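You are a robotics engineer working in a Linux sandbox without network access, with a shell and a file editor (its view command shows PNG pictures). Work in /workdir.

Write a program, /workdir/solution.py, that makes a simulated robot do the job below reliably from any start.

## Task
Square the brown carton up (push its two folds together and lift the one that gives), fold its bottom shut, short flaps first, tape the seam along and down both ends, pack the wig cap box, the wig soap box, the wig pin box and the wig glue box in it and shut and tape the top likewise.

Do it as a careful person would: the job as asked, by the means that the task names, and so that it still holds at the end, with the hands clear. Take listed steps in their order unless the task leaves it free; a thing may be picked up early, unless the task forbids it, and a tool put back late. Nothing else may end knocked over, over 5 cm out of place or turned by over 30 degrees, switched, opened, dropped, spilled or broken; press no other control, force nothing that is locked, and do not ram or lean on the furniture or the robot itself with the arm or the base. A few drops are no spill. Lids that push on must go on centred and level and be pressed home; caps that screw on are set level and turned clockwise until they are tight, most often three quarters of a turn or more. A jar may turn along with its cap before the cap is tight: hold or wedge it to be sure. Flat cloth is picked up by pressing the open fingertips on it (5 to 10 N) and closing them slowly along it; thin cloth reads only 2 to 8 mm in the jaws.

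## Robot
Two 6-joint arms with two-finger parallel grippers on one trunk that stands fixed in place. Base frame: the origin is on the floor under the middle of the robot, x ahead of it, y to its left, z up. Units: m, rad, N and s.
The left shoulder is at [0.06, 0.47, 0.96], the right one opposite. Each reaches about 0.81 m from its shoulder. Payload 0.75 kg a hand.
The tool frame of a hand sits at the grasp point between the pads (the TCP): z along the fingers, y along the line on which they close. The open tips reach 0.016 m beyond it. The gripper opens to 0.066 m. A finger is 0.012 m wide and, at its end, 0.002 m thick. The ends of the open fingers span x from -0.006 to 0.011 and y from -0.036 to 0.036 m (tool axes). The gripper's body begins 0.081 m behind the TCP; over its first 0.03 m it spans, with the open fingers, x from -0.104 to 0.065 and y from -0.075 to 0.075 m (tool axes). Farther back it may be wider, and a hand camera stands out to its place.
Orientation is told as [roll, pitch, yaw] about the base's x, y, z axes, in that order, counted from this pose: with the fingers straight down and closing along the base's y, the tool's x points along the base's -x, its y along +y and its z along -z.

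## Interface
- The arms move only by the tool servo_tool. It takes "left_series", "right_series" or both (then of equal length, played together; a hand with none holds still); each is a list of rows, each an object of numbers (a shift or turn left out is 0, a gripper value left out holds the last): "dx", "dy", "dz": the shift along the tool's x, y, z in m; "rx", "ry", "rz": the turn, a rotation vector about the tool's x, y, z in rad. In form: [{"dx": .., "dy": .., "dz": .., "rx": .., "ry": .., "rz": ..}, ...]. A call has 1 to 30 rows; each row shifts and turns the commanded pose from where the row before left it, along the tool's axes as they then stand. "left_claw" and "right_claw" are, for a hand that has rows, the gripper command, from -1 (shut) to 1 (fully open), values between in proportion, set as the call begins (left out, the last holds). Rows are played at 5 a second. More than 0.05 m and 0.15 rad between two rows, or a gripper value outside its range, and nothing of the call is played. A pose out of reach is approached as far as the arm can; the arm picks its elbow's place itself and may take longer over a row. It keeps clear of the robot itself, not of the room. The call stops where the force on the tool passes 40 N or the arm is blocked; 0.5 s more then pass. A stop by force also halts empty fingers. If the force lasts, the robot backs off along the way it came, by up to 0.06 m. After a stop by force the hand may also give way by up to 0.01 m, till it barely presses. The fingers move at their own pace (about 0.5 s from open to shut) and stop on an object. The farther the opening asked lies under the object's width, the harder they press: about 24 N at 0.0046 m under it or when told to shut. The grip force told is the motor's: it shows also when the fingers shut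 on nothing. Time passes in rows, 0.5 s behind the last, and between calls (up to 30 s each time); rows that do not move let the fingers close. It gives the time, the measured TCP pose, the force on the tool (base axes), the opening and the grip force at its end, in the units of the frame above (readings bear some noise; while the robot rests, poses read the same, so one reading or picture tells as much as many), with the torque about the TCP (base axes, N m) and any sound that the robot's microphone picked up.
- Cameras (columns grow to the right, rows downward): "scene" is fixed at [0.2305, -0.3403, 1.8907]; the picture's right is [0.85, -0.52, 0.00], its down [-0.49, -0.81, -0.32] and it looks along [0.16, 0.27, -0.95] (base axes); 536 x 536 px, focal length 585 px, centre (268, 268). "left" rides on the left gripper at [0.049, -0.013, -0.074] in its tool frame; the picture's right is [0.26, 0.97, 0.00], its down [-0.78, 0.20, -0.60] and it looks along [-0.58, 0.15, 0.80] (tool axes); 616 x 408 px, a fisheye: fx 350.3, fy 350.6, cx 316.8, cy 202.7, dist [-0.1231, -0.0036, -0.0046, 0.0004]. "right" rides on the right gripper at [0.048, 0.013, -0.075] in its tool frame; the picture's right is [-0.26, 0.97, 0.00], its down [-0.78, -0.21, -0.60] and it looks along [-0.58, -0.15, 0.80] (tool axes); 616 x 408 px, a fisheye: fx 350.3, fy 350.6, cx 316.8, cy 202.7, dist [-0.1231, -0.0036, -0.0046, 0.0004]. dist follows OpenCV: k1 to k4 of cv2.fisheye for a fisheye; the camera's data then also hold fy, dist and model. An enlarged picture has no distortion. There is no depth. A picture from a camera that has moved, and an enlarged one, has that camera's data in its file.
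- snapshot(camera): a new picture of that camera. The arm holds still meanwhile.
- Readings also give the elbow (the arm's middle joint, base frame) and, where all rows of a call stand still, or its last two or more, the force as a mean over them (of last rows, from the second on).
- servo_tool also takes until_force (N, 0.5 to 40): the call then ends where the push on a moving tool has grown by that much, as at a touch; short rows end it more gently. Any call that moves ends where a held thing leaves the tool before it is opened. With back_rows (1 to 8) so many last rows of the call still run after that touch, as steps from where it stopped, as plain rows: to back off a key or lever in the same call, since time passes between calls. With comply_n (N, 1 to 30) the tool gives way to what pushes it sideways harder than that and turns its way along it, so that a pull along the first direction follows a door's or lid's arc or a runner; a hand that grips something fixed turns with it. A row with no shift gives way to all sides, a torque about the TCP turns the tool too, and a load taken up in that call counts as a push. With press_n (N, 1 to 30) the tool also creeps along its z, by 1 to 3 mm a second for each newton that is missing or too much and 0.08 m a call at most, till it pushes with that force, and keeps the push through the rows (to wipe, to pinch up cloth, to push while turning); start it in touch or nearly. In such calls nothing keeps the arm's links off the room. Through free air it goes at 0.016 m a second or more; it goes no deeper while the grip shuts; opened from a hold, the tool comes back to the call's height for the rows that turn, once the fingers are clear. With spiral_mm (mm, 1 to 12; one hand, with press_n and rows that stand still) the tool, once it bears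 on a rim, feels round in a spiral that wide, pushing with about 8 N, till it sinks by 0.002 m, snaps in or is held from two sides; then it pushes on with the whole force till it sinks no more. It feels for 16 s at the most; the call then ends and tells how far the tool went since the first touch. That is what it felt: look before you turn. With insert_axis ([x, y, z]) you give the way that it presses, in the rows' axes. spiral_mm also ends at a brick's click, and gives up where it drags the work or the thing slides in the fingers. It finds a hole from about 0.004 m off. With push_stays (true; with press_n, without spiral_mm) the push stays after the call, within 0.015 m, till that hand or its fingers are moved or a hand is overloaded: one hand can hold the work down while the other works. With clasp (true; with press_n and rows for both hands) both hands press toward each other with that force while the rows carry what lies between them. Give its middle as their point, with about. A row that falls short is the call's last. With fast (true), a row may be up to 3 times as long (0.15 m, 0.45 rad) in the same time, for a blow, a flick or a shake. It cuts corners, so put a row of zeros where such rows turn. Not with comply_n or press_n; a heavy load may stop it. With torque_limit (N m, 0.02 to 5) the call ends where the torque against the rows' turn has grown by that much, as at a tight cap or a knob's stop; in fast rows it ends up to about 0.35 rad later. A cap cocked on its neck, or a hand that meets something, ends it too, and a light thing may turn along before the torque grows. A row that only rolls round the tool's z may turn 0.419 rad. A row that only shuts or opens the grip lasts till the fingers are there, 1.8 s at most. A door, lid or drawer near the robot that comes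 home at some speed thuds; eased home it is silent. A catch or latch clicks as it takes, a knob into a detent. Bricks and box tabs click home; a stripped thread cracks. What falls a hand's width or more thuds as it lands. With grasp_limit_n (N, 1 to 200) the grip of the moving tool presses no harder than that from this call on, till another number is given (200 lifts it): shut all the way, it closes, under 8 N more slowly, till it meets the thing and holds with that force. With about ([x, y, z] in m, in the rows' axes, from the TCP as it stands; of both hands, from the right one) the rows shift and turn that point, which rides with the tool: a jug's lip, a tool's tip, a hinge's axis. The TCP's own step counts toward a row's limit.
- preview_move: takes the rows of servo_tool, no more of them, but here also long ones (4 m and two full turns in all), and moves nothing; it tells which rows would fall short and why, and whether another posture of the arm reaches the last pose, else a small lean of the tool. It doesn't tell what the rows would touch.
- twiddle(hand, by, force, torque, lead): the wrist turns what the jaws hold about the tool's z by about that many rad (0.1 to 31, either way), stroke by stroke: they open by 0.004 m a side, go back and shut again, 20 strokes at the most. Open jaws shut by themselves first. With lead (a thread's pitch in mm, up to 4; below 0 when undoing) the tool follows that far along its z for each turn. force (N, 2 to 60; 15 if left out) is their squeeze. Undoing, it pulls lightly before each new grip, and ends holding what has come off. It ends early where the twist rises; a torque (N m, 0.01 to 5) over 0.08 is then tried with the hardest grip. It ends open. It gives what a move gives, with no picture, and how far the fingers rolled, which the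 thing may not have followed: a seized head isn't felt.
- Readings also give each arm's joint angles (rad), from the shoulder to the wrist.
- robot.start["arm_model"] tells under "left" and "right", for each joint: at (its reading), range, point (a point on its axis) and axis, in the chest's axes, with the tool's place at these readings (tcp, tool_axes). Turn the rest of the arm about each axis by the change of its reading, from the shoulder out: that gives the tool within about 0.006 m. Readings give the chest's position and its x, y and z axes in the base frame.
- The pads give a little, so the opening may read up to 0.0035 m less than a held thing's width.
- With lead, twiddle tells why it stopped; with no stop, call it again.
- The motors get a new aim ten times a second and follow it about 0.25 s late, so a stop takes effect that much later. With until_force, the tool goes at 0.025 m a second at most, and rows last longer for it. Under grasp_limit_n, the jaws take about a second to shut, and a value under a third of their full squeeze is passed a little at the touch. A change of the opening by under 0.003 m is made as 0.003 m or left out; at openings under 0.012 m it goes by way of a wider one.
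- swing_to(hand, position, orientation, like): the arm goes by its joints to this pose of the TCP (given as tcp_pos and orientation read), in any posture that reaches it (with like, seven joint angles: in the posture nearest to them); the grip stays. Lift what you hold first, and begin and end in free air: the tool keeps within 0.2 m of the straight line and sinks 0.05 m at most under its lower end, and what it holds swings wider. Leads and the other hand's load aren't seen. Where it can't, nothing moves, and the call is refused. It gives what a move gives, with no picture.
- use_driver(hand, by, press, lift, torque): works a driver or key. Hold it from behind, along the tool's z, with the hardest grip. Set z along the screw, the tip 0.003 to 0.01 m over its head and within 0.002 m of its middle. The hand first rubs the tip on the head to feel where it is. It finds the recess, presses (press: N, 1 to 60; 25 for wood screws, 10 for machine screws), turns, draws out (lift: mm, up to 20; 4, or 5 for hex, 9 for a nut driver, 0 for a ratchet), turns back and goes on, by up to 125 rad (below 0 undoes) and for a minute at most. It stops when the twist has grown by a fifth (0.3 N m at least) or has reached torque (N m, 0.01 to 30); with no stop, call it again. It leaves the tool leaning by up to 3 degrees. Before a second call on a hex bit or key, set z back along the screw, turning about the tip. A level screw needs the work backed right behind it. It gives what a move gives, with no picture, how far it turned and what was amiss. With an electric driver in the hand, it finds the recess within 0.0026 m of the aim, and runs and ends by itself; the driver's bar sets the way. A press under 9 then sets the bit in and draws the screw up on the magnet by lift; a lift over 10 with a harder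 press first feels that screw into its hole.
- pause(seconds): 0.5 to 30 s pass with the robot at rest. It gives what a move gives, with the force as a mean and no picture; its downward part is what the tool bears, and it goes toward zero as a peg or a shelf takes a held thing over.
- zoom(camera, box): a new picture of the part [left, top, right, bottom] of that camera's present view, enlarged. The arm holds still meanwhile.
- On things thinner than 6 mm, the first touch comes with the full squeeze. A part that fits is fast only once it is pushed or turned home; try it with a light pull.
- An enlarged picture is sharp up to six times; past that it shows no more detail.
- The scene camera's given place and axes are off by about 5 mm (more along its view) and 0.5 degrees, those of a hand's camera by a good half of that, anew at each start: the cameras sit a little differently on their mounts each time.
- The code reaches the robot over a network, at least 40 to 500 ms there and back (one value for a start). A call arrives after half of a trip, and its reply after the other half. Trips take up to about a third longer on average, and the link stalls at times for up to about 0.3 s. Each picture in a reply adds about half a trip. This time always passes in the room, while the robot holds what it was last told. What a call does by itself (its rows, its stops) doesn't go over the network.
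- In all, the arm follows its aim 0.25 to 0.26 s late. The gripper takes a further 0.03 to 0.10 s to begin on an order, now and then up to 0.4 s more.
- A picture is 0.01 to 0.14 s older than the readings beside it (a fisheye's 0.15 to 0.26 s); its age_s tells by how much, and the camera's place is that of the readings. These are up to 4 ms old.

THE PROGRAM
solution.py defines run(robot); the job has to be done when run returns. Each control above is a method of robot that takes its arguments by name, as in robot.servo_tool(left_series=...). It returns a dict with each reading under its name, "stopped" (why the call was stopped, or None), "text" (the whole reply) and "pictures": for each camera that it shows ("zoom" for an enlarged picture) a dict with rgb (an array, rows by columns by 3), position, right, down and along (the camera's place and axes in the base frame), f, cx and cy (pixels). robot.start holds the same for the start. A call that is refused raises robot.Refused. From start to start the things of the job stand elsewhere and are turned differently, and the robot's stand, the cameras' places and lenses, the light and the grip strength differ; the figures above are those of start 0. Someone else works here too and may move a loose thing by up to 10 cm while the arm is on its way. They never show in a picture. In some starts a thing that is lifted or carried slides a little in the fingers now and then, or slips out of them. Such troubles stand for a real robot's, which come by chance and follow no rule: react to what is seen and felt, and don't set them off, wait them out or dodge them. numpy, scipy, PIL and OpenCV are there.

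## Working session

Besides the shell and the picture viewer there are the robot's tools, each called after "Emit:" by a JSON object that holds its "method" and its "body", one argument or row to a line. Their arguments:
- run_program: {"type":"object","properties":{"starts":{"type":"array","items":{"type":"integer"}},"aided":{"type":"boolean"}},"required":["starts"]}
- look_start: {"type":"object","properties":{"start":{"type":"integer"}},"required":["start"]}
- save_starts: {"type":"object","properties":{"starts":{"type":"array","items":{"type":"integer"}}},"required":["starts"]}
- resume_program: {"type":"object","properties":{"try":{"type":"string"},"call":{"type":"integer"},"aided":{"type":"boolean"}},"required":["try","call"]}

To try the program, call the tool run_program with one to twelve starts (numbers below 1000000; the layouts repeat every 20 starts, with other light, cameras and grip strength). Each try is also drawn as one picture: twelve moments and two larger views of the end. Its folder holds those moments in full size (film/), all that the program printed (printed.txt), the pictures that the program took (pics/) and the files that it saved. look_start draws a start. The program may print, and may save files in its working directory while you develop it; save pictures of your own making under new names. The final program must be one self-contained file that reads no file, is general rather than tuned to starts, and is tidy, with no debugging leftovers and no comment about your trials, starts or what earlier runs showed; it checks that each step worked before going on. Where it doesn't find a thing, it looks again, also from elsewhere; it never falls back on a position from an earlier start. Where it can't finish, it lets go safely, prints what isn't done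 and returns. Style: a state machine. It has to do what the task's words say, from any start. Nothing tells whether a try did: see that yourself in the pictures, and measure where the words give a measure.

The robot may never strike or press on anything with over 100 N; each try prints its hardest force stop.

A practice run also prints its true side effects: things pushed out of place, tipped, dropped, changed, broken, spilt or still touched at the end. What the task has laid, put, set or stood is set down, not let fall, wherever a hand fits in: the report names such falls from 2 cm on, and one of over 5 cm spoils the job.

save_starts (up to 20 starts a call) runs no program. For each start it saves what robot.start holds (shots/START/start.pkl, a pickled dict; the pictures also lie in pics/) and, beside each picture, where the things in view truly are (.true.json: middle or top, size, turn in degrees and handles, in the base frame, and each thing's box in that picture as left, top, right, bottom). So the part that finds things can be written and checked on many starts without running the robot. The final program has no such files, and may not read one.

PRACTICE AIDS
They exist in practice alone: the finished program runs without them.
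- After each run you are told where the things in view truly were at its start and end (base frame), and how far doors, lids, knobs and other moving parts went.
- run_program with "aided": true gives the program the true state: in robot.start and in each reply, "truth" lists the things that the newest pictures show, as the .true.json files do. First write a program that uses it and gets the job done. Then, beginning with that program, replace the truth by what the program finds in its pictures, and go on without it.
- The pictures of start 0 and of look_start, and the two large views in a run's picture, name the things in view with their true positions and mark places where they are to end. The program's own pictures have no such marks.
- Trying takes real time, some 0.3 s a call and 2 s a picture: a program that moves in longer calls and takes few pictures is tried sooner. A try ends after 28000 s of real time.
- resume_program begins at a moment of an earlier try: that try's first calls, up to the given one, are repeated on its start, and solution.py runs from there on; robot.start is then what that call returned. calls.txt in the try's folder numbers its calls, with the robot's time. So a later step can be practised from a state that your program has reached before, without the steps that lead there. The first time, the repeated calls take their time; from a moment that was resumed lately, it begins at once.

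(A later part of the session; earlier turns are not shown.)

```bash
cd /workdir && cat src/d_plan.py src/m_hands.py src/p_flaps.py
```

```text
# ---------------------------------------------------------------- keeping clear

def hand_balls(hand, width):
    """The hand as balls (x, y, z, radius) in its tool frame; the fingertips come first."""
    balls = []
    for back in (3, 11, 20, 30, 42, 55, 68, 80):
        radius, half = min(2.5 + 0.1 * back, 9), min(5.3 + 0.27 * back, 27)
        across = 500 * width + min(1 + 0.44 * back, 27) - radius
        balls += [(x * (half - radius), s * across, back, radius) for s in (-1, 1) for x in (-1, 1)]
    balls += [(x, y, 102, 13) for x in (-8, 8) for y in np.linspace(-63, 63, 8)]
    balls += [(52, -13 * SIDE[hand], 95, 16), (34, -13 * SIDE[hand], 108, 12), (-42, 0, 140, 15)]
    balls += [(x, y, back, 16) for x in (-70, -90) for y in (-10, 10) for back in (133, 146)]
    balls += [(0, 0, back, 32) for back in (132, 160, 188, 216)]
    return np.array(balls) * [0.001, 0.001, -0.001, 0.001] + [0, 0, TIP, 0]


FINGERTIPS = 16


def arm_balls(hand, q, T, shape):
    """Centres and radii of hand and forearm for a row of postures."""
    lean = q[:, 1] + q[:, 2]
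    fore = np.stack([np.cos(q[:, 0]) * np.sin(lean), np.sin(q[:, 0]) * np.sin(lean), np.cos(lean)], -1)
    wrist = T[:, :3, 3] - HAND * T[:, :3, 2]
    links = wrist[:, None] - fore[:, None] * np.linspace(0.04, FOREARM, 6)[:, None]
    centres = np.einsum("nij,bj->nbi", T[:, :3, :3], shape[:, :3]) + T[:, None, :3, 3]
    return np.concatenate([centres, links], 1), np.r_[shape[:, 3], np.full(6, 0.035)]


def distances(points, blocks):
    """How far each point lies from the nearest of some blocks, given as (frame, half sizes)."""
    if not blocks:
        return np.full(points.shape[:-1], np.inf)
    frames, halves = np.array([b[0] for b in blocks]), np.array([b[1] for b in blocks])
    axes = frames[:, :3, :3].transpose(1, 0, 2).reshape(3, -1)
    origins = np.einsum("mi,mij->mj", frames[:, :3, 3], frames[:, :3, :3])
    beyond = np.abs((points @ axes).reshape(*points.shape[:-1], -1, 3) - origins) - halves
    return (np.linalg.norm(np.maximum(beyond, 0), axis=-1) + np.minimum(beyond.max(-1), 0)).min(-1)


def block(low, high):
    low, high = np.array(low, float), np.array(high, float)
    return pose((low + high) / 2), (high - low) / 2


TRUNK = [block((-0.4, -0.7, 0.3), (0.16, 0.7, 0.89))]
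TABLE_TOP = block((-1, -2, 0), (2, 2, TABLE))


def postures(hand, T):
    """Joint angles for a row of poses: with the wrist bent one way, and bent the other."""
    w = T[:, :3, 3] - HAND * T[:, :3, 2] - shoulder(hand)
    upper, bend = np.hypot(UPPER, ELBOW_SET), np.arctan2(ELBOW_SET, UPPER)
    cosine = ((w * w).sum(1) - upper ** 2 - FOREARM ** 2) / (2 * upper * FOREARM)
    elbow = np.arccos(np.clip(cosine, -1, 1))
    lean = np.arctan2(np.hypot(w[:, 0], w[:, 1]), w[:, 2])
    lean -= np.arctan2(FOREARM * np.sin(elbow), upper + FOREARM * np.cos(elbow))
    arm = [np.arctan2(w[:, 1], w[:, 0]), lean - bend, elbow + bend - np.maximum(cosine - 1, 0)]
    fore = Rotation.from_euler("ZY", np.column_stack([arm[0], lean + elbow])).as_matrix()
    M = fore.transpose(0, 2, 1) @ T[:, :3, :3]
    return [np.column_stack(arm + [np.arctan2(s * M[:, 1, 2], s * M[:, 0, 2]), s * np.arccos(np.clip(M[:, 2, 2], -1, 1)),
                                   np.arctan2(s * M[:, 2, 1], -s * M[:, 2, 0])]) for s in (1, -1)]


def strain(q):
    """A cost for a row of postures; from 100 on they can't be gone through."""
    ends = np.minimum(q - Q_LOW, Q_HIGH - q).min()
    elbow, wrist = q[:, 2].min() - STRETCHED, np.abs(q[:, 4]).min()
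    jump = np.abs(np.diff(q, axis=0)).max() if len(q) > 1 else 0
    lack = max(0.08 - ends, 0.04 - elbow, 0.15 - wrist, jump - 1.2)
    return (100 + 100 * lack if lack > 0 else 0) + sum(
        weight * max(0, 1 - value / ample) ** 2 for weight, value, ample in ((4, ends, 0.5), (6, elbow, 0.6), (5, wrist, 0.6)))


def dense(path, step=0.02, turn=0.15):
    """A path with poses filled in, and for each of them the number of the nearest given pose."""
    poses, numbers = [path[0]], [0]
    for i, (A, B) in enumerate(zip(path, path[1:])):
        far, angle = gap(A, B)
        count = int(max(far / step, angle / turn)) + 1
        poses += [blend(A, B, (k + 1) / count) for k in range(count)]
        numbers += [i + round((k + 1) / count) for k in range(count)]
    return np.array(poses), np.array(numbers)


def arm_blocks(hand, q, width):
    """An arm as blocks, for the other one to keep clear of."""
    T = forward(hand, q)
    parts = [((0, 0, 17), (11, 500 * width + 10, 18)), ((0, 0, 62), (26, 500 * width + 26, 27)), ((0, 0, 102), (21, 76, 13)),
             ((45, -13 * SIDE[hand], 100), (22, 16, 20)), ((-68, 0, 139), (38, 26, 22)), ((0, 0, 180), (32, 32, 68))]
    blocks = [(T @ pose(np.array(at) * [0.001, 0.001, -0.001] + TIP * Z), np.array(half) / 1000) for at, half in parts]
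    fore = rot(Z, q[0]) @ rot(Y, q[1] + q[2])
    return blocks + [(pose(T[:3, 3] - HAND * T[:3, 2] - fore[:, 2] * FOREARM / 2, fore), np.array([0.035, 0.035, 0.18]))]


def gaps(hand, q, T, shape, blocks, skip=0):
    """The least gap between the arm and the blocks in each of some postures."""
    centres, radii = arm_balls(hand, q, T, shape)
    return (distances(centres[:, skip:], blocks) - radii[skip:]).min(1)


def tight(room_left, ample):
    return 8 * max(0, 1 - room_left / ample) ** 2


class Way:
    """A path for one hand, with the joint angles that go with it and its cost."""

    def __init__(self, hand, key, path, q, cost):
        self.hand, self.key, self.path, self.q, self.cost = hand, key, path, q, cost
        self.gap = self.graze = np.inf


def choose(hand, options, shape, fixed, scenes=None, near=None, ample=0.02):
    """The best of some paths, given as (key, cost, poses).

    scenes gives, for a key, two lists of blocks for each pose: those to keep clear of, and those that the fingertips work on.
    """
    ways = []
    for key, cost, path in options:
        for q in postures(hand, np.array(path)):
            away = 0 if near is None else 0.2 * np.abs(q[0] - near)[3:].sum()
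            ways.append(Way(hand, key, path, q, cost + strain(q) + away))
    ways.sort(key=lambda way: way.cost)
    best = None
    for way in ways:
        if best is not None and way.cost >= best.cost:
            break
        T, bare = np.array(way.path), way.cost
        way.gap = min(gaps(hand, way.q, T, shape, fixed).min(), gaps(hand, way.q, T, shape, [TABLE_TOP], 2 * FINGERTIPS).min())
        way.cost = bare + tight(way.gap, ample)
        for i, (avoided, touched) in list(enumerate(scenes(way.key) if scenes else []))[::-1]:
            if best is not None and way.cost >= best.cost:
                break
            way.gap = min(way.gap, gaps(hand, way.q[i:i + 1], T[i:i + 1], shape, avoided)[0])
            way.graze = min(way.graze, gaps(hand, way.q[i:i + 1], T[i:i + 1], shape, touched, FINGERTIPS)[0])
            way.cost = bare + tight(way.gap, ample) + tight(way.graze + 0.004, 0.012) / 2
        if best is None or way.cost < best.cost:
            best = way
    return best


def detours(hand, start, goal, shape, blocks):
    """Ways from one posture to another: straight away, a swing by the joints, and straight in; the best first."""
    def straight(q, rise, inward):
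        T = forward(hand, q)
        back = unit((shoulder(hand) - T[:3, 3]) * [1, 1, 0])
        poses, postures_on_it = dense([T, shifted(T, rise * Z + inward * back)])[0], [q]
        for P in poses[1:]:
            postures_on_it.append(inverse(hand, P, postures_on_it[-1]))
        Q = np.array(postures_on_it)
        if rise + inward == 0:
            return 0, q
        clear = gaps(hand, Q, poses, shape, blocks)
        stuck = min(room(p) for p in Q[1:]) < 0.02 or np.abs(np.diff(Q, axis=0)).max() > 0.4
        return 0.6 + 4 * (rise + inward) + 100 * stuck + 3 * tight(clear[1:].min() + 0.002, min(max(clear[0], 0.004), 0.02)), Q[-1]

    def swung(*through):
        cost = 0
        for a, b in zip(through, through[1:]):
            Q = np.linspace(a, b, int(np.abs(b - a).max() / 0.08) + 2)
            T = np.array([forward(hand, q) for q in Q])
            chord = np.linspace(T[0, :3, 3], T[-1, :3, 3], len(T))
            strays = np.linalg.norm(T[:, :3, 3] - chord, axis=1).max() > 0.18 or T[:, 2, 3].min() < chord[:, 2].min() - 0.04
            cost += 0.5 + 50 * strays + 3 * tight(gaps(hand, Q, T, shape, blocks).min(), 0.045)
        return cost

    steps = ((0, 0), (0.04, 0), (0.08, 0.03), (0.14, 0.08), (0.2, 0.12), (0.03, 0.08), (0.08, 0.16), (0.3, 0.15))
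    outs, ins = ([straight(q, *step) for step in steps] for q in (start, goal))
    found = []
    for cost, a, b in sorted(((c + d, a, b) for c, a in outs for d, b in ins), key=lambda way: way[0]):
        if found and cost + 0.5 > min(way[0] for way in found) + 0.5:
            break
        found.append((cost + swung(a, b), [a, b]))
        if found[-1][0] > cost + 2:
            middle = np.r_[0.6 * (a[0] + b[0]) / 2, -0.5, 1.7, (a[3:] + b[3:]) / 2]
            found.append((cost + swung(a, middle, b), [a, middle, b]))
    return sorted(found, key=lambda way: way[0])


# ---------------------------------------------------------------- the work place

def tip_pose(tip, R, edge=0.0):
    """The tool pose that puts the middle of the fingertips, or an edge of them, at a point."""
    return pose(tip - R @ [edge, 0, TIP], R)


def other(hand):
    return HANDS[hand == "left"]


class Bench:
    """The robot with what it knows of the things round it."""

    def __init__(self, robot):
        self.robot, self.body = robot, Body(robot)
        self.things, self.carton = {}, None
        self.loads = {hand: np.zeros((0, 4)) for hand in HANDS}

    def shape(self, hand, width=None):
        return np.r_[hand_balls(hand, self.body[hand].width if width is None else width), self.loads[hand]]

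    def fixed(self, but=()):
        return TRUNK + [thing for name, thing in self.things.items() if name not in but]

    def arm(self, hand):
        return arm_blocks(hand, self.body[hand].joints, self.body[hand].width)

    def travel(self, hand, q, width=None):
        """Bring a hand to a posture, round all that is known to be in the way."""
        arm = self.body[hand]
        blocks = self.fixed() + [TABLE_TOP] + self.arm(other(hand)) + (self.carton.blocks() if self.carton else [])
        shape = self.shape(hand, max(arm.width, width or 0))
        start = arm.joints if arm.q is None else arm.q
        for cost, through in detours(hand, start, q, shape, blocks)[:3]:
            self.note("travel", hand, round(cost, 1), len(through))
            if cost > 60:
                break
            try:
                if through[0] is not start:
                    self.body.move(0.2, **{hand: forward(hand, through[0])})
                for posture in through[1:]:
                    self.body.swing(hand, forward(hand, posture), posture)
            except self.robot.Refused:
                self.note("refused")
                start = arm.q
                continue
            claws = {} if width is None else {hand: width}
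            if through[-1] is not q or claws:
                self.body.move(0.15, claws, **{hand: forward(hand, q)})
            return
        raise Trouble("the %s hand finds no free way" % hand)

    def enter(self, way, width=None):
        self.note(way.hand, way.key, "cost %.1f gap %.0f graze %.0f" % (way.cost, way.gap * 1000, way.graze * 1000), way.q[0].round(2), way.q[-1].round(2))
        if way.cost > 100:
            raise Trouble("the %s hand can't get at its work" % way.hand)
        self.travel(way.hand, way.q[0], width)

    def park(self, hand):
        """Take a hand out of the way of the work."""
        q = np.array([-0.15 * SIDE[hand] * -1, -0.55, 1.9, 0, 1.3, 0])
        self.travel(hand, q)

    def note(self, *words):
        pass


# ---------------------------------------------------------------- turning the carton up and folding its flaps

SEAM = rad(40)
HANGING = rad(62)


def standing(heading):
    return rot(Z, heading)


class Folder(Bench):

    def turn_up(self, place):
        """Pinch the upper one of the near flaps, swing the lying carton under it and tip it onto its far flaps."""
        k = self.carton
        hinge, foot = np.array([0, (WIDTH + CARD) / 2, -HEIGHT / 2]), np.array([0, -WIDTH / 2 - CARD, HEIGHT / 2 + FLAP])
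        turn = wrap(SEAM - np.arctan2(k.T[1, 0], k.T[0, 0]))
        stood = k.on_table(rot(Z, turn) @ k.T[:3, :3] @ rot(X, np.pi / 2), place)

        def rolled(angle, lift):
            share = np.clip(angle / HANGING, 0, 1)
            R = rot(Z, turn * share) @ k.T[:3, :3] @ rot(X, angle)
            edge = apply(k.T, foot) * (1 - share) + apply(stood.T, foot) * share
            return pose(edge - R @ foot + lift * Z, R)

        def grip(T, bend, slant, flip, along, depth=0.026, aside=0.0, back=0.0):
            R = rot(X, bend) @ rot(Y, -slant) @ aim(Z, flip * Y)
            return T @ tip_pose(hinge + along * X + rot(X, bend) @ [0, aside, depth - FLAP] - back * R[:, 2], R)

        def path(pitch, *hold):
            open_at = k.T @ pose(rot(X, pitch) @ [0, 0, FLAP] - FLAP * Z)
            swing = [grip(rolled(s * HANGING, 0.025 * min(3 * s, 1)), pitch + s * (rad(30) - pitch), *hold) for s in np.linspace(0, 1, 8)]
            tip = [grip(rolled(rad(a), lift), rad(bend), *hold) for a, bend, lift in ((72, 24, 0.008), (81, 15, 0.002), (90, 5, -0.002))]
            return ([grip(open_at, pitch, *hold, 0.03, 0.016, back) for back in (0.06, 0)] + swing + tip
                    + [grip(stood.T, rad(5), *hold, back=0.06)])

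        keys = [(pitch, slant, flip, along) for pitch in rad([10, 20, 30, 38]) for slant in rad([-45, -30, -15, 0, 15, 30, 45])
                for flip in (1, -1) for along in (-0.04, 0, 0.04)]
        options = [(key, ((key[0] - rad(15)) / rad(12)) ** 2 + (key[1] / rad(45)) ** 2 + (key[3] / 0.05) ** 2, path(*key)) for key in keys]
        scene = [(k.blocks(but=[("back", "lower")]), [])] * 2
        way = min((choose(hand, options, hand_balls(hand, 0.05), self.fixed(), lambda key: scene, self.body[hand].joints, 0.015)
                   for hand in HANDS), key=lambda way: way.cost)
        hand = way.hand
        self.park(other(hand))
        self.enter(way, 0.06)
        self.body.move(0.06, **{hand: way.path[1]})
        self.body.move(0.03, {hand: 0.0}, rows=4, **{hand: way.path[2]})
        self.note("pinched", self.body[hand].width)
        self.body.move(0.12, **{hand: way.path[3:-4]})
        self.check("hanging")
        self.body.move(0.08, **{hand: way.path[-4:-1]})
        self.check("down")
        self.body.grip(**{hand: 0.03})
        self.body.move(0.08, **{hand: way.path[-1]})
        self.carton = stood.flipped()

    def pair(self, walls, stages, variants, shared):
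        """Plan both hands pushing two facing flaps; stages are (flap angle, reach from the hinge, stand-off)."""
        states = [self.carton.folded(walls.values(), angle) for angle, _, _ in stages]
        best = None
        for cost, offset in shared:
            ways = {}
            for hand in ("right", "left"):
                wall = walls[hand]
                tips = [k.on_flap(wall, r, off) + k.T[:3, :3] @ offset for k, (_, r, off) in zip(states, stages)]
                options = [(key, price, [tip_pose(tip, self.carton.T[:3, :3] @ R) for tip, R in zip(tips, axes)])
                           for key, price, axes in variants[hand]]
                mate = [arm_blocks("right", q, 0) for q in ways["right"].q] if ways else [[]] * len(states)
                mine = [(wall, "upper"), wall]
                near = [(w, "upper") for w in WALLS if k_flat(states[-1], w)]
                scene = [(k.blocks(but=mine + near) + blocks, [k.panels()[name] for name in mine]) for k, blocks in zip(states, mate)]
                ways[hand] = choose(hand, options, hand_balls(hand, 0), self.fixed(), lambda key: scene, self.body[hand].joints)
            total = cost + sum(way.cost for way in ways.values())
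            if best is None or total < best[0]:
                best = total, ways
        return best[1]

    def press(self, ways, walls, angles, force, seconds):
        """Run both hands along their ways against the flaps, keep them there for a while and come back."""
        for way in ways.values():
            self.enter(way, 0.0)
        self.body.move(0.1, **{hand: way.path[1:3] for hand, way in ways.items()})
        pushes = {hand: [-force * self.carton.folded([wall], a).panels()[wall, "upper"][0][:3, 2] for a in angles[3:]]
                  for hand, wall in walls.items()}
        self.body.move(0.07, push=pushes, **{hand: way.path[3:] for hand, way in ways.items()})
        self.check("pushed")
        if angles[-1] > np.pi / 2:
            self.body.settle(*HANDS, within=0.004, tries=1)
            self.check("settled")
        self.robot.pause(seconds=seconds)
        self.check("held")
        away = {hand: 0.045 * Z + 0.03 * self.carton.panels()[wall][0][:3, 2] for hand, wall in walls.items()}
        self.body.move(0.12, push={hand: 0 * Z for hand in HANDS},
                       **{hand: way.path[:3:-1] + [shifted(way.path[4], away[hand])] for hand, way in ways.items()})

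    def fold_short(self):
        """Push both short flaps far past level and keep them there, so that they spring back to about level."""
        angles = rad([-5, -5, 0, 20, 40, 60, 80, 100, 120, 140, 157])
        stages = [(a, np.interp(a, rad([90, 130]), [0.055, 0.044]), 0.002) for a in angles]
        stages[:2] = [(angles[0], 0.115, 0.03), (angles[0], 0.055, 0.025)]
        leans = np.interp(angles, rad([0, 90, 130, 160]), rad([35, 20, 8, -2]))
        variants = {hand: [((tilt, flip), 0, [rot(X, rad(tilt)) @ aim(-Z * np.cos(a) - SIDE[hand] * X * np.sin(a), flip * X) for a in leans])
                           for tilt in (-30, -20, -10, 0, 10, 20, 30) for flip in (1, -1)] for hand in HANDS}
        walls = {"left": "left", "right": "right"}
        ways = self.pair(walls, stages, variants, [((s / 0.04) ** 2, s * Y) for s in (-0.04, -0.02, 0, 0.02, 0.04)])
        self.press(ways, walls, angles, 3.0, 8)
        self.carton = self.carton.folded(walls.values(), rad(92))

    def fold_long(self):
        """Push both long flaps down flat; let go, they stand like a low roof."""
        angles = rad([-10, -10, 0, 15, 30, 45, 60, 75, 90])
        stages = [(a, 0.056, 0.002) for a in angles]
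        stages[:2] = [(angles[0], 0.12, 0.03), (angles[0], 0.056, 0.025)]
        stages[-1] = (angles[-1], 0.056, -0.001)
        variants = {hand: [((out, along, spin), (along / 60) ** 2,
                            [rot(X, -SIDE[hand] * rad(out + extra)) @ rot(Y, rad(along)) @ DOWN @ rot(Z, rad(spin))
                             for extra in np.interp(angles, rad([0, 90]), [15, 0])])
                           for out in (0, 12, 24, 36) for along in (-40, -20, 0, 20, 40) for spin in (0, 90, 180, 270)] for hand in HANDS}
        walls = {"left": "back", "right": "front"}
        ways = self.pair(walls, stages, variants, [((s / 0.04) ** 2, s * X) for s in (-0.04, 0)])
        self.press(ways, walls, angles, 3.5, 3)
        self.carton = self.carton.folded(walls.values(), rad(52))


def k_flat(k, wall):
    return wall in ("front", "back") and k.flaps[FLAPS.index((wall, "upper"))] > 1 or wall in ("left", "right") and k.flaps[4] > 1
```

```bash
cd /workdir && cat src/q_tape.py src/r_pack.py exp/u1.py tools/mk.py tools/last.sh
```

```text
# ---------------------------------------------------------------- the tape gun

ROLLER, ROLLER_RADIUS = np.array([0.1415, -0.0505, 0.003]), 0.012
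PINCHED = np.array([-0.095, -0.0175, 0.004])
HUNG = np.array([-0.104, -0.02, 0.012])
CHOKED = np.array([-0.046, -0.019, 0.016])
PIVOT = rad(130)
HANGS, TRAILS, LEADS = rad(-6), rad(1), rad(-10.5)
GUN_HALF, GUN_WEIGHT = np.array([0.1535, 0.0625, 0.029]), 3.0
LOOSE, SWIVEL, SLIDING, GRIP = 6, 10, 0.026, 21
BALANCED = rad(19)
HALF = LENGTH / 2 + CARD
GUN_BALLS = np.array([(141.5, -50.5, z, 12) for z in (-17, 0, 17)] + [(x, -17.5, 0, 17) for x in (-137, -110, -80, -50)]
                     + [(37 + 32 * np.cos(a), 9 + 32 * np.sin(a), z, 22) for a in np.arange(8) * np.pi / 4 for z in (-7, 7)]
                     + [(105, -30, z, 16) for z in (-13, 13)]) / 1000


def gun_hold(pivot, pinch=PINCHED, play=0.0):
    """The tool in the gun's frame, once the gun has swung this far between the fingertips and tipped in its play."""
    return pose(pinch, rot(Z, -play) @ rot(Y, -pivot) @ DOWN) @ pose((0.004 - TIP) * Z)


def gun_raised(G, angle, tilt, pinch, lean=0.0, play=0.0):
    """The tool's pose, tilted by so much, when the gun that lay at G is raised about its roller by an angle."""
    share = angle / (np.pi / 2)
    R = G[:3, :3] @ rot(Y, angle) @ rot(Z, lean * share ** 2)
    edge = ROLLER * [1, 1, 0] - GUN_HALF * Z
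    foot = apply(G, edge + np.array([-0.07, 0.04, 0]) * min(2.2 * share, 1)) + ROLLER_RADIUS * np.sin(angle) * Z
    return pose(foot - R @ edge, R) @ gun_hold(angle + tilt, pinch, play * share ** 2)


def gun_standing(G, pinch, pivot=PIVOT):
    return gun_raised(G, np.pi / 2, pivot - np.pi / 2, pinch, BALANCED, HANGS)


def gun_on(roller, lean):
    """The gun in a seam's frame (x the way of taping, z up), its handle leaning ahead of the roller."""
    R = rot(Y, lean) @ np.column_stack([-Z, -X, Y])
    return pose(roller - R @ ROLLER, R)


def seam_frame(k):
    return k.T @ pose((HEIGHT / 2 + CARD) * Z, rot(Z, np.pi))


class Taper(Folder):

    def carry(self, hold):
        self.hold = hold
        self.loads["left"] = np.zeros((0, 4)) if hold is None else np.c_[apply(inv(hold), GUN_BALLS[:, :3]), GUN_BALLS[:, 3]]

    def fetch_gun(self, G):
        """Pinch the handle, lift the gun till it hangs, stand it on its roller and take it again close to the roll."""
        self.gun_home = G
        self.things.pop("red tape gun", None)
        rising = [shifted(gun_raised(G, s * np.pi / 2, s ** 2 * (PIVOT - np.pi / 2), PINCHED), 0.05 * s ** 4 * Z) for s in np.linspace(0, 1, 9)]
        self.enter(choose("left", [(0, 0, [shifted(rising[0], 0.07 * Z)] + rising)], hand_balls("left", 0.05), self.fixed(), None, self.body["left"].joints), 0.05)
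        self.body.move(0.08, left=rising[0])
        self.body.settle("left")
        self.body.grip(rows=4, limit=GRIP, left=0.0)
        self.gcheck("gripped")
        self.body.move(0.12, push={"left": np.outer(np.linspace(1, GUN_WEIGHT, 8), Z)}, left=rising[1:])
        self.gcheck("lifted")
        self.body.grip(rows=5, limit=LOOSE, left=0.0)
        self.gcheck("hangs")
        self.body.grip(rows=1, limit=GRIP, left=0.0)
        standing = gun_standing(G, HUNG)
        self.body.move(0.08, push={"left": [GUN_WEIGHT * Z, 0 * Z]}, left=[shifted(standing, 0.02 * Z), standing])
        self.gcheck("stands")
        self.regrip(gun_standing(G, CHOKED + 0.003 * X), GRIP)
        self.carry(gun_hold(PIVOT, CHOKED, HANGS))
        self.body.move(0.1, push={"left": GUN_WEIGHT * Z}, left=shifted(self.body["left"].goal, 0.04 * Z))
        self.gcheck("lifted")

    def regrip(self, T, force):
        """Slide the open fingers along the handle of the standing gun, and shut them again."""
        self.body.grip(rows=2, left=SLIDING)
        self.gcheck("open")
        self.body.move(0.08, left=T)
        self.gcheck("slid")
        self.body.grip(rows=4, limit=force, left=0.0)

    def return_gun(self):
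        """Stand the gun on its roller, take it again far up the handle and lay it down where it lay."""
        G = self.gun_home
        standing = gun_standing(G, CHOKED)
        sliding = [gun_standing(G, PINCHED + 0.006 * Z, pivot) for pivot in (PIVOT, rad(110))]
        sinking = [gun_raised(G, rad(angle), rad(tilt), PINCHED + 0.006 * Z * angle / 90, BALANCED, HANGS)
                   for angle, tilt in ((77, 33), (64, 46), (52, 38), (40, 28), (27, 18), (13, 8), (0, 0))]
        path = [shifted(standing, 0.05 * Z), standing] + sliding + sinking
        self.enter(choose("left", [(0, 0, path)], hand_balls("left", 0.03), self.fixed(), None, self.body["left"].joints))
        self.gcheck("above")
        self.body.move(0.06, push={"left": [GUN_WEIGHT * Z, 0 * Z]}, left=[shifted(standing, 0.012 * Z), shifted(standing, -0.003 * Z)])
        self.gcheck("stands")
        self.regrip(sliding, GRIP)
        self.gcheck("shut")
        self.body.move(0.1, push={"left": Z}, left=sinking[:2])
        self.gcheck("tilted")
        self.body.grip(rows=1, limit=SWIVEL, left=0.0)
        self.body.move(0.12, left=sinking[2:])
        self.gcheck("lies")
        self.body.grip(rows=2, limit=GRIP, left=0.045)
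        self.carry(None)
        self.body.move(0.12, push={"left": 0 * Z}, left=shifted(sinking[-1], 0.08 * Z))
        self.gcheck("left")
        self.things["red tape gun"] = G, GUN_HALF

    def hold_flaps(self, along=0.07):
        """Press both long flaps flat with the open fingertips of the right hand."""
        S = seam_frame(self.carton)
        options = []
        for lean in (25, 35, 45):
            for flip in (1, -1):
                R = rot(Y, rad(lean)) @ aim(-Z, flip * Y)
                options.append(((lean, flip), ((lean - 35) / 20) ** 2, [S @ tip_pose(along * X + z * Z, R, 0.005 * np.sign(-R[2, 0])) for z in (0.075, 0.04, 0.0)]))
        way = choose("right", options, hand_balls("right", 0.052), self.fixed(), None, self.body["right"].joints)
        self.enter(way, 0.052)
        self.body.move(0.06, push={"right": [0 * Z, -9 * Z]}, right=[way.path[1], shifted(way.path[2], 0.005 * Z)])
        return way

    def hold_side(self):
        """Move the right hand out of the gun's way, and pin the carton down beside the seam."""
        S = seam_frame(self.carton)
        lane = [(S @ pose([0.1, 0, 0.15]), np.array([0.25, 0.032, 0.15]))]
        options = []
        for out in (20, 30, 40, 50):
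            for ahead in (0, 15, 30, 45):
                for spin in range(0, 360, 45):
                    R = rot(Y, rad(ahead)) @ rot(X, rad(-out)) @ DOWN @ rot(Z, rad(spin))
                    side = S @ tip_pose(np.array([0.06, 0.058, 0.0]), R)
                    options.append(((out, ahead, spin), (out / 50) ** 2 + (ahead / 60) ** 2, [shifted(side, 0.03 * Z), side]))
        way = choose("right", options, hand_balls("right", 0), self.fixed() + lane, None, self.body["right"].joints, 0.03)
        self.body.move(0.08, right=shifted(self.body["right"].goal, 0.03 * Z), push={"right": 0 * Z})
        self.body.move(0.12, {"right": 0.0}, right=way.path[0])
        self.body.move(0.05, right=shifted(way.path[1], 0.004 * Z), push={"right": -9 * Z})

    def gun_at(self, s, z, lean, play):
        """The left hand's pose that puts the roller's axle at a place along the seam and over the carton's top."""
        return seam_frame(self.carton) @ gun_on(np.array([s, 0, z]) - self.drift, rad(lean)) @ gun_hold(PIVOT, CHOKED, play)

    def roll(self, *stations, speed=0.05):
        """Take the roller through stations (s, z, lean, play, push along, push down); tells what was heard."""
        ahead = seam_frame(self.carton)[:3, 0]
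        self.body.move(speed, rows=2, left=[self.gun_at(*at[:4]) for at in stations],
                       push={"left": [(GUN_WEIGHT - at[5]) * Z + at[4] * ahead for at in stations]})
        self.gcheck(str(np.round(stations[-1], 3).tolist()))
        return str(self.body.reply.get("heard"))

    def bear(self, s, way, z, lean, play):
        """Press the roller on an end wall till the tape takes or the load spreads the fingers; gives where it was sent."""
        least = self.body["left"].width
        for depth in np.arange(0, 0.037, 0.006):
            heard = self.roll((s + way * depth, z, lean, play, way * 3.5, 0))
            least = min(least, self.body["left"].width)
            if "rip" in heard or self.body["left"].width > least + 0.0014:
                break
        return s + way * (depth + 0.005)

    def lay_tape(self):
        """Roll the tape up the far wall, along the seam and down the near wall, and cut it there."""
        end, top = HALF + ROLLER_RADIUS, ROLLER_RADIUS
        self.drift = np.zeros(3)
        self.hold_flaps()
        stations = ((-end - 0.03, 0.03, 0, HANGS), (-end - 0.03, -0.045, 0, HANGS), (0, top, 0, LEADS), (end, top, 0, LEADS), (end, -0.05, 50, LEADS))
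        self.enter(choose("left", [(0, 0, [self.gun_at(*at) for at in stations])], self.shape("left"), self.fixed(), None, self.body["left"].joints))
        self.roll((-end - 0.01, 0.03, 0, HANGS, 0, 0))
        self.aim_roller([-end - 0.01, 0, 0.03], (1, 1, 1))
        self.roll((-end - 0.02, 0.02, 0, HANGS, 0, 0), (-end - 0.02, -0.043, 0, HANGS, 0, 0), speed=0.08)
        self.save("ready")
        s = self.bear(-end - 0.004, 1, -0.043, 6, TRAILS)
        heard = self.roll((s, 0.0, 6, TRAILS, 3.5, 0), speed=0.03)
        self.roll((-end, 0.002, 0, HANGS, 0, 0), (-end, 0.022, 0, HANGS, 0, 0), (-HALF + 0.005, 0.022, 0, HANGS, 0, 0))
        self.aim_roller([-HALF + 0.005, 0, 0.022], (1, 1, 1))
        self.roll((-HALF + 0.005, top, -2, HANGS, 0, 6))
        self.roll((-0.045, top, -2, LEADS, 0, 7))
        self.aim_roller([-0.045, 0, top], (1, 1, 0))
        self.hold_side()
        self.roll((0.06, top, 0, LEADS, 0, 7))
        self.aim_roller([0.06, 0, top], (1, 1, 0))
        self.roll((HALF - 0.008, top, 2, LEADS, 0, 6))
        self.save("corner")
        self.roll((HALF - 0.008, top + 0.015, 15, LEADS, 0, 0), (end + 0.012, top + 0.008, 52, LEADS, 0, 0), speed=0.1)
        self.aim_roller([end + 0.012, 0, top + 0.008], (1, 1, 1))
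        self.roll((end + 0.012, -0.004, 52, LEADS, 0, 0))
        s = self.bear(end, -1, -0.004, 52, LEADS)
        heard = self.roll((s, -0.034, 52, LEADS, -3.5, 0), speed=0.03)
        for lean in (44, 38, 32):
            if "snap" in self.roll((s, -0.034, lean, LEADS, -3.5, 0), speed=0.1):
                break
        self.roll((end + 0.035, -0.035, 35, LEADS, 0, 0), (end + 0.035, 0.03, 20, HANGS, 0, 0), (HALF, 0.08, 5, HANGS, 0, 0), speed=0.1)
        self.body.move(0.08, right=shifted(self.body["right"].goal, 0.06 * Z), push={"right": 0 * Z})


# ---------------------------------------------------------------- turning the carton over and packing it

CLASP = 8.0


class Packer(Taper):

    def turn_over(self, place):
        """Clasp the long walls and turn the taped carton end over end, in two quarter turns."""
        k = self.carton
        across, middle = k.T[:3, 1], np.array([0, 0, -0.012])

        def turned(angle, lift):
            share = angle / np.pi
            return k.on_table(k.T[:3, :3] @ rot(Y, angle), k.T[:3, 3] * (1 - share) + np.r_[place[:2], 0] * share, lift)

        def contact(state, hand, R, out=0.0):
            edge = 0.005 * np.sign(-SIDE[hand] * across @ R[:, 0])
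            return tip_pose(apply(state.T, middle + SIDE[hand] * (WIDTH / 2 + CARD + out) * Y), R, edge)

        def driver(turn, slant, begin, flip):
            return rot(across, turn + begin) @ aim(-across * np.cos(slant) - Z * np.sin(slant), flip * k.T[:3, 0])

        def prop(turn, slant, aside, spin):
            along = rot(Z, aside) @ across * np.cos(slant) - Z * np.sin(slant)
            return aim(along, np.cross(Z, along)) @ rot(Z, spin)

        turns, lifts = rad([0, 0, 15, 30, 45, 60, 75, 90, 90]), [0, 0.01, 0.014, 0.016, 0.016, 0.016, 0.016, 0.014, -0.002]
        quarters = [[turned(first + turn, lift) for turn, lift in zip(turns, lifts)] for first in (0, np.pi / 2)]

        back = [(quarters[1][0], turn, 0.025) for turn in rad([60, 30])]
        first, second = ([(states[0], 0, 0.025)] + [(state, turn, 0) for state, turn in zip(states, turns)] + [(states[-1], turns[-1], 0.025)]
                         for states in quarters)
        stages = first + back + second

        keys = {"left": [((rad(slant), rad(begin), flip), ((slant - 25) / 25) ** 2 + ((begin + 45) / 40) ** 2)
                         for slant in (15, 25, 35, 45) for begin in (-75, -60, -45, -30, -15) for flip in (1, -1)],
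                "right": [((rad(slant), rad(aside), rad(spin)), ((slant - 35) / 25) ** 2 + (aside / 50) ** 2)
                          for slant in (35, 45, 55) for aside in (0, -20, -40) for spin in (0, 180)]}
        scene = [([], state.blocks()) for state, _, _ in stages]
        ways = {}
        for hand, axes, width in (("left", driver, 0.06), ("right", prop, 0.0)):
            options = [(key, cost, [contact(state, hand, axes(turn, *key), out) for state, turn, out in stages]) for key, cost in keys[hand]]
            ways[hand] = choose(hand, options, hand_balls(hand, width), self.fixed(), lambda key: scene, self.body[hand].joints)
            self.enter(ways[hand], width)
        for begin in (0, len(first + back)):
            path = {hand: way.path[begin:begin + len(first)] for hand, way in ways.items()}
            if begin:
                self.body.move(0.2, **{hand: way.path[len(first):begin + 1] for hand, way in ways.items()})
            self.check("near")
            squeeze = {hand: -SIDE[hand] * CLASP * across for hand in HANDS}
            self.body.move(0.04, push=squeeze, **{hand: path[hand][1] for hand in HANDS})
            slack = sum(self.body[hand].miss() @ squeeze[hand] for hand in HANDS) / CLASP / 2
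            self.check("clasped %.1f" % (slack * 1000))
            self.body.move(0.1, **{hand: [shifted(T, slack * squeeze[hand] / CLASP) for T in path[hand][1:-2]] for hand in HANDS})
            self.check("turned")
            self.body.move(0.04, **{hand: shifted(path[hand][-2], slack * squeeze[hand] / CLASP) for hand in HANDS})
            self.check("down")
            self.body.move(0.08, push={hand: 0 * Z for hand in HANDS}, **{hand: path[hand][-1] for hand in HANDS})
            self.check("off")
        self.carton = quarters[-1][-1].on_table(quarters[-1][-1].T[:3, :3], place).flipped()
def run(robot):
    j = dev(Packer)(robot); b = j.body; r = j.robot
    k = j.true_carton('start'); log(k.T, np.degrees(k.flaps))
    j.turn_over(k.T[:3, 3] + [0.02, 0, 0])
    j.true_carton('end'); j.shot()
    j.save('upright')
# usage: mk.py EXPFILE [RUN CKNAME]
import sys,glob,base64,zlib,pickle
src=''.join(open(f).read() for f in sorted(glob.glob('src/[a-y]_*.py')))
ck='None'
if len(sys.argv)>2:
    run=glob.glob('runs/%s*'%sys.argv[2])[0]
    raw=open('%s/ck_%s.pkl'%(run,sys.argv[3]),'rb').read()
    ck=repr(base64.b64encode(zlib.compress(raw)).decode())
    print('resume',run,'call',pickle.loads(raw)['n'])
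out=src+open('exp/dev.py').read()+open('exp/dev2.py').read()+'CK = %s\n'%ck+open(sys.argv[1]).read()
compile(out,'solution.py','exec')
open('solution.py','w').write(out)
#!/bin/bash
# print log of the last run and build a montage of its dev shots
d=$(ls -d runs/* | tail -1); [ -n "$1" ] && d=$(ls -d runs/$1* | tail -1)
echo $d; cut -c1-260 $d/log.txt | tail -${N:-70}
python3 -c "from PIL import Image; Image.new(\"RGB\",(8,8)).save(\"/tmp/m.png\")"
fs=$(ls $d/s[0-9]*.png 2>/dev/null); [ -n "$fs" ] && python3 tools/mont.py /tmp/m.png ${C:-4} ${W:-420} $fs
```

```bash
cd /workdir && cat exp/dev.py exp/dev2.py exp/e9.py
```

```text
# ---- DEV
import pickle, time, base64, zlib
np.set_printoptions(precision=4, suppress=True, linewidth=200)
LOG = open('log.txt', 'w')
BODY = []
def log(*a):
    print(*a, file=LOG); LOG.flush()
KNOWN = ('time', 'tcp_pos', 'orientation', 'contact_force', 'mean force', 'wrist_torque', 'grip_width', 'grip_force', 'joint angles', '_elbow', "z of", 'chest position', 'chest axes', 'taken', 'stops so far')
class Spy:
    def __init__(self, robot, n=0):
        self.r = robot; self.start = robot.start; self.n = n; self.Refused = robot.Refused
        self.truth = {}; self.hist = []; self.t = 0; self.see(robot.start); self.shots = []
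    def see(self, r):
        self.t = r.get('time', self.t)
        self.fresh = {t['name'].replace('brown carton ', ''): t for t in r.get('truth', [])}
        self.truth.update(self.fresh)
    def __getattr__(self, k):
        f = getattr(self.r, k)
        def g(**kw):
            r = f(**kw); self.n += 1; self.see(r)
            extra = [l for l in r['text'].split('\n') if not l.split(':')[0].endswith(KNOWN) and 'of its own' not in l]
            if extra: log('  .. call', self.n, k, extra)
            arms = {h: dict(BODY[0][h].__dict__) for h in HANDS} if BODY else None
            with open('hist.pkl', 'ab') as o: pickle.dump((self.n, k, {a: b for a, b in r.items() if a not in ('pictures',)}, arms), o)
            return r
        return g
def flaps(robot):
    return ' '.join('%s=%.4g' % (''.join(w[0] for w in k.split()), v['now']) for k, v in sorted(robot.fresh.items()) if 'now' in v and not (k in ('back wall', 'right wall') and 'left wall' in robot.fresh) and (abs(v['now']) > 0.6))
def thing(robot, k):
    t = robot.truth.get(k)
    return None if t is None else '%s%s y%s t%s' % ('' if k in robot.fresh else 'OLD', t.get('centre', t.get('top')), t.get('yaw'), t.get('tilt'))
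def status(b, tag=''):
    r = b.robot
    I = lambda v: ','.join('%d' % round(x) for x in v)
    log('[%d t%.0f] %s' % (r.n, r.t, tag), ' '.join('%s %s m %s F %s w%.0f' % (h[0].upper(), I(b[h].at[:3, 3] * 1000), I(b[h].miss() * 1000), I(b[h].force), b[h].width * 1000) for h in HANDS if b[h].goal is not None), '|', flaps(r), thing(r, 'brown carton') or '')
def shot(b, name, at=None, size=0.25, cam='scene'):
    from PIL import Image, ImageDraw
    r = b.robot
    if at is None:
        p = r.snapshot(camera=cam)['pictures'][cam]
    else:
        c = SCENE; d = np.array(at) - c['position']; z = d @ c['along']
        u, v = c['cx'] + c['f'] * (d @ c['right']) / z, c['cy'] + c['f'] * (d @ c['down']) / z; h = min(size * c['f'] / z, 267)
        u, v = np.clip(u, h, 536 - h), np.clip(v, h, 536 - h)
        p = r.zoom(camera='scene', box=[int(u - h), int(v - h), int(u + h), int(v + h)])['pictures']['zoom']
    Image.fromarray(p['rgb']).save('s%03d_%s.png' % (r.n, name))
    return p
def checkpoint(b, name, extra=None):
    pickle.dump(dict(n=b.robot.n, arms={h: b[h].__dict__ for h in HANDS}, scene={k: v for k, v in SCENE.items() if k != 'rgb'}, extra=extra, truth=b.robot.truth), open('ck_%s.pkl' % name, 'wb'))
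    log('== checkpoint', name, b.robot.n)
def begin(robot):
    global SCENE
    if CK is None:
        b = Body(Spy(robot)); SCENE = robot.start['pictures']['scene']; BODY.append(b); return b, None
    ck = pickle.loads(zlib.decompress(base64.b64decode(CK)))
    b = Body.__new__(Body); b.robot = Spy(robot, ck['n']); b.arms = {h: Arm(h) for h in HANDS}
    for h in HANDS: b[h].__dict__.update(ck['arms'][h])
    SCENE = ck['scene']; b.robot.truth = {**ck['truth'], **b.robot.truth}
    BODY.append(b)
    return b, ck['extra']
def gun_truth(robot, hint=None):
    t = robot.truth['red tape gun']; c = np.array(t['centre']); d = np.array(t['handles'][0]) - c
    if hint is None: return pose(c, rot(Z, rad(t['yaw'])))
    def f(v):
        R = rot(v) @ hint
        return np.r_[(R @ [-0.0935, -0.0175, 0] - d) / 0.001, (np.degrees(np.arccos(np.clip(R[2, 2], -1, 1))) - t['tilt']) / 0.5, (R[:, 1] - hint[:, 1]) * 3]
    return pose(c, rot(least_squares(f, np.zeros(3)).x) @ hint)
def gstat(b, tag, hand='left', quiet=False):
    t = b.robot.truth['red tape gun']; A = b[hand].at; d = unit(np.array(t['centre']) - t['handles'][0]); y = A[:3, 1]
    x = unit(d - y * (d @ y)); G = gun_truth(b.robot, np.column_stack([x, y, np.cross(x, y)])); T = inv(A) @ G
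    gx, gy = T[:3, 0], T[:3, 1]
    if not quiet: status(b, tag)
    log('     gun%s tcp-in-gun %s pivot %.0f play %.1f twist %.1f roller %s foot %.3f grip %.0f' % ('' if 'red tape gun' in b.robot.fresh else ' OLD', (inv(T)[:3, 3] * 1000).round(), np.degrees(np.arctan2(gx[2], -gx[0])), np.degrees(np.arcsin(gx[1])), np.degrees(np.arcsin(T[1, 2])), (apply(G, [0.1415, -0.0505, 0.003]) * 1000).round(), t['foot_top_z'][0], b.reply[hand + '_grip_force']))
    return G
HOLD = pose([-0.106, -0.0175, -0.006], np.column_stack([-Z, Y, X]))
def gun_at(p, beta, t, n=Z):
    c, s = np.cos(rad(beta)), np.sin(rad(beta)); x, y = -(c * t + s * n), c * n - s * t
    R = np.column_stack([x, y, np.cross(x, y)])
    return pose(p - R @ ROLLER, R) @ HOLD
LIKE = np.array([0, 0, 1.5, 0, 1.5, 0])
LAST = [None]
def carton_truth(robot, guess=None):
    F = robot.fresh; flaps = np.zeros(8); corner = None
    SIM = dict(lower='bottom', upper='top')
    for i, (w, e) in enumerate(FLAPS):
        t = robot.truth.get('%s %s flap' % (w, SIM[e]))
        if t: flaps[i] = rad(t['now'])
    for src in (robot.truth, F):
        for k in ('back wall', 'right wall', 'left wall'):
            if k in src: corner = rad(180 - src[k]['now'] if k == 'back wall' else src[k]['now'])
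    guess = guess if guess is not None else LAST[0].T if LAST[0] is not None else pose([0.45, 0.1, 0.75], np.column_stack([Y, Z, X]))
    def make(v): return Carton(pose(guess[:3, 3] + v[:3], rot(v[3:]) @ guess[:3, :3]), corner, flaps)
    def f(v):
        c = make(v); r = [v * 1e-4]
        for k, (T, half) in c.panels().items():
            name = 'brown carton' if k == 'front' else k + ' wall' if isinstance(k, str) else '%s %s flap' % (k[0], SIM[k[1]])
            if name in F:
                r.append(T[:3, 3] - F[name]['centre'])
                if 'pivot' in F[name] and not isinstance(k, str): r.append(T[:3, 3] - T[:3, 1] * FLAP / 2 - F[name]['pivot'])
        return np.concatenate(r)
    s = least_squares(f, np.zeros(6)); c = make(s.x); c.err = np.abs(s.fun).max(); LAST[0] = c
    return c
def cstat(b, tag='', quiet=False):
    c = carton_truth(b.robot); I = lambda v: ','.join('%d' % round(x) for x in v); R = c.T[:3, :3]
    if not quiet:
        r = b.robot; log('[%d t%.0f] %s' % (r.n, r.t, tag), ' '.join('%s %s m %s F %s w%.0f' % (h[0].upper(), I(b[h].at[:3, 3] * 1000), I(b[h].miss() * 1000), I(b[h].force), b[h].width * 1000) for h in HANDS if b[h].goal is not None))
    log('     carton %s ex az%.0f el%.0f ez %s corner %.1f bottom %s top %s (err %.0f n%d)' % (I(c.T[:3, 3] * 1000), np.degrees(np.arctan2(R[1, 0], R[0, 0])), np.degrees(np.arcsin(R[2, 0])), I(R[:, 2] * 100), np.degrees(c.corner), I(np.degrees(c.flaps[:4])), I(np.degrees(c.flaps[4:])), c.err * 1000, sum('flap' in k or 'wall' in k for k in b.robot.fresh)))
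    return c
def statics(robot):
    out = {}
    for k, t in robot.truth.items():
        if k.startswith('wig') or 'tray' in k or k == 'red tape gun':
            if abs(t['centre'][2] - 0.76) < 0.03: out[k] = (pose(t['centre'], rot(Z, rad(t['yaw']))), np.array(t['size']) / 2)
    return out
def dev(cls):
    class Dev(cls):
        def __init__(self, robot):
            b, extra = begin(robot)
            cls.__init__(self, b.robot) if CK is None else None
            self.robot, self.body = b.robot, b
            if isinstance(extra, dict):
                state = dict(extra); LAST[0] = Carton(state.pop('LAST'))
                if state.get('carton') is not None: state['carton'] = Carton(*state['carton'])
                self.__dict__.update(state)
            else:
                self.things, self.carton, self.loads = statics(b.robot), None, {hand: np.zeros((0, 4)) for hand in HANDS}
                if extra is not None: LAST[0] = Carton(extra[-1] if isinstance(extra, tuple) else extra)
        def note(self, *w): log('   ', *w)
        def check(self, tag): return cstat(self.body, tag)
        def true_carton(self, tag='', snap=True):
            if snap: self.robot.snapshot(camera='scene')
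            if LAST[0] is not None and self.carton is not None:
                cands = [self.carton.T @ np.diag(d) for d in ([1., 1, 1, 1], [1., -1, -1, 1], [-1., -1, 1, 1], [-1., 1, -1, 1])]
                fits = [carton_truth(self.robot, T) for T in cands]; LAST[0] = min(fits, key=lambda c: c.err)
            k = cstat(self.body, tag)
            if k.T[2, 2] < -0.7: k = k.flipped()
            if k.T[:3, 0] @ [0.6, 0.8, 0] < 0: k = Carton(k.T @ np.diag([-1., -1, 1, 1]), k.corner, k.flaps[[2, 3, 0, 1, 6, 7, 4, 5]])
            self.carton = k
            return k
        def save(self, name):
            state = {k: v for k, v in self.__dict__.items() if k not in ('robot', 'body')}
            if self.carton is not None: state['carton'] = (self.carton.T, self.carton.corner, self.carton.flaps)
            checkpoint(self.body, name, dict(state, LAST=LAST[0].T if LAST[0] is not None else pose()))
        def shot(self, name='s', size=0.25):
            shot(self.body, name, self.carton.T[:3, 3] + 0.04 * Z, size); self.robot.snapshot(camera='scene')
    return Dev
def gun_now(j, hand='left'):
    b = j.body; t = b.robot.truth['red tape gun']; A = b[hand].at; d = unit(np.array(t['centre']) - t['handles'][0]); y = A[:3, 1]
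    x = unit(d - y * (d @ y)); return gun_truth(b.robot, np.column_stack([x, y, np.cross(x, y)]))
def gcheck(j, tag):
    b = j.body; G = gun_now(j); T = inv(b['left'].at) @ G; I = lambda v: ','.join('%d' % round(x) for x in v)
    S = seam_frame(j.carton); L = inv(S) @ G
    log('[%d t%.0f] %s' % (b.robot.n, b.robot.t, tag), ' '.join('%s m %s F %s w%.1f' % (h[0].upper(), I(S[:3, :3].T @ b[h].miss() * 1000), I(S[:3, :3].T @ b[h].force), b[h].width * 1000) for h in HANDS),
        '| gun%s pinch %s pivot %.0f play %.1f roller %s lean %.0f axis %s' % ('' if 'red tape gun' in b.robot.fresh else ' OLD', I(apply(inv(T), [0, 0, TIP - 0.004]) * 1000), np.degrees(np.arctan2(T[2, 0], -T[0, 0])), np.degrees(np.arcsin(T[1, 0])),
        I(apply(L, ROLLER) * 1000), np.degrees(np.arctan2(-L[0, 0], -L[2, 0])), I(L[:3, 2] * 57.3)), 'grip %.1f' % b.reply['left_grip_force'])
    return G
Taper.gcheck = gcheck
def aim_roller(j, want, mask):
    j.robot.snapshot(camera='right')
    err = apply(inv(seam_frame(j.carton)) @ gun_now(j), ROLLER) - want
    j.drift = j.drift + err * mask; log('   drift', (j.drift * 1000).round())
Taper.aim_roller = aim_roller
def tape_view(j):
    b = j.body; S = seam_frame(j.carton)
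    b.move(0.15, left=j.gun_at(-0.02, 0.1, 0, HANGS))
    V = S @ tip_pose(np.array([0.2, 0.0, 0.03]), rot(Y, rad(35)) @ aim(-Z, -Y))
    b.move(right=V, claws=dict(right=JAW)); shot(b, 'r', cam='right'); j.check('')
    shot(b, 's', S[:3, 3], 0.2)
def run(robot):
    b, _ = begin(robot); robot = b.robot
    k = cstat(b, quiet=True)
    def hand(side, p, e, t, lean=0):
        along = -side * t * np.cos(rad(e)) - Z * np.sin(rad(e))
        return tip_pose(p, rot(t, rad(-lean)) @ aim(along, side * np.cross(t, Z)), -0.005)
    c = k.T[:3, 3].copy(); c[2] = TABLE; t = unit(k.T[:3, 0] * [1, 1, 0])
    b.swing('left', hand(1, c + 0.21 * t + 0.15 * Z, 70, t, 15), LIKE)
    b.swing('right', hand(-1, c - 0.2 * t + 0.15 * Z, 60, t), LIKE)
    robot.snapshot(camera='scene')
    L = lambda dy, z, e=71, lean=15: hand(1, c + (0.185 + dy) * t + z * Z, e, t, lean)
    Rr = lambda dy, z, e=60: hand(-1, c + (-0.185 + dy) * t + z * Z, e, t)
    h, F = 0.0035, 18
    b.move(left=[L(0.02, 0.03), L(0.015, 0.014)], right=[Rr(-0.02, 0.03), Rr(-0.018, 0.016)], claws=dict(left=0, right=0))
    zl = b.touch('left', -Z, 0.03, 0.008)[2, 3] - L(0, 0)[2, 3]
    zr = b.touch('right', -Z, 0.03, 0.008)[2, 3] - Rr(0, 0)[2, 3]
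    b.move(0.03, left=L(0.012, zl), right=Rr(-0.015, zr + h))
    b.move(0.03, left=L(-0.008, zl), right=Rr(0.008, zr + h))
    yl, yr = -0.008 + b['left'].miss() @ t, 0.008 + b['right'].miss() @ t
    log('zl %.1f zr %.1f yl %.1f yr %.1f' % (zl * 1e3, zr * 1e3, yl * 1e3, yr * 1e3))
    for hnd in HANDS: b[hnd].goal = shifted(b[hnd].goal, t * (b[hnd].miss() @ t)); b[hnd].q = inverse(hnd, b[hnd].goal, b[hnd].q); b[hnd].lead[:] = 0
    b.move(rows=4, left=b['left'].goal, right=b['right'].goal, push=dict(left=-F * t - 5 * Z, right=F * t)); cstat(b, 'pressed')
    def at(a, th):
        s = np.interp(a, (0, 20, 85), (0, 0, 0.09)); w, th_ = rad(a - th), rad(th)
        A = np.array([0.22 * (np.cos(th_) - 1) - s, 0.22 * np.sin(th_)]); C = np.array([0.15 * (1 - np.cos(w)) - s, 0.15 * np.sin(w) - 0.005])
        el, er, lean = np.interp(a, (25, 90), (71, 42)), np.interp(a, (25, 90, 160), (60, 52, 35)), np.interp(a, (25, 90), (15, 5))
        return L(yl + A[0], zl + A[1], el, lean), Rr(yr + C[0], zr + h + C[1], er)
    def go(a, th, F, sp=0.04, tell=False):
        l, r = at(a, th); edge = lambda T: apply(T, (-0.005, 0, TIP)); u = unit(edge(l) - edge(r))
        b.move(sp, left=l, right=r, push=dict(left=-F * u - 5 * Z * (a < 25), right=F * u))
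        d = np.linalg.norm(edge(b['left'].at) - yl * t - (zl - 0.0035) * Z - edge(b['right'].at) + yr * t + (zr + h - 0.0087) * Z)
        if not tell: cstat(b, quiet=True); return
        cstat(b, 'a %d (felt %.1f)' % (a, np.degrees(np.arccos(np.clip((d * d - 0.22 ** 2 - 0.15 ** 2) / 0.066, -1, 1)))))
    for a, th, F in ((11, 0, 18), (20, 0, 13), (30, 0, 10), (45, 2, 7), (60, 4, 6), (75, 6, 5), (90, 9, 4)):
        go(a, th, F, 0.02 if a < 25 else 0.04)
    for a in (101, 112, 122, 129): go(a, max(9, a - 90), 4, 0.05, a > 120)
    go(131, 41, 5, 0.04, True)
    for _ in range(3): robot.pause(seconds=5); cstat(b)
    for a in (120, 108, 96, 88): go(a, max(0, a - 88), 1, 0.05, a < 100)
    l0, r0 = b['left'].goal, b['right'].goal
    b.move(0.04, left=shifted(l0, 0.02 * t + 0.005 * Z), right=shifted(r0, -0.04 * t + 0.01 * Z)); cstat(b, 'released')
    b.move(left=shifted(l0, 0.04 * t + 0.1 * Z), right=shifted(r0, -0.06 * t + 0.03 * Z))
    for _ in range(2): robot.pause(seconds=5); cstat(b)
    shot(b, 's', c + 0.05 * Z, 0.3); robot.snapshot(camera='scene')
    checkpoint(b, 'square', (c, t, zl, zr, carton_truth(robot).T))
```

```bash
cd /workdir && python3 tools/mk.py exp/u1.py 064 back
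```

```text
resume runs/064_start9 call 144
```

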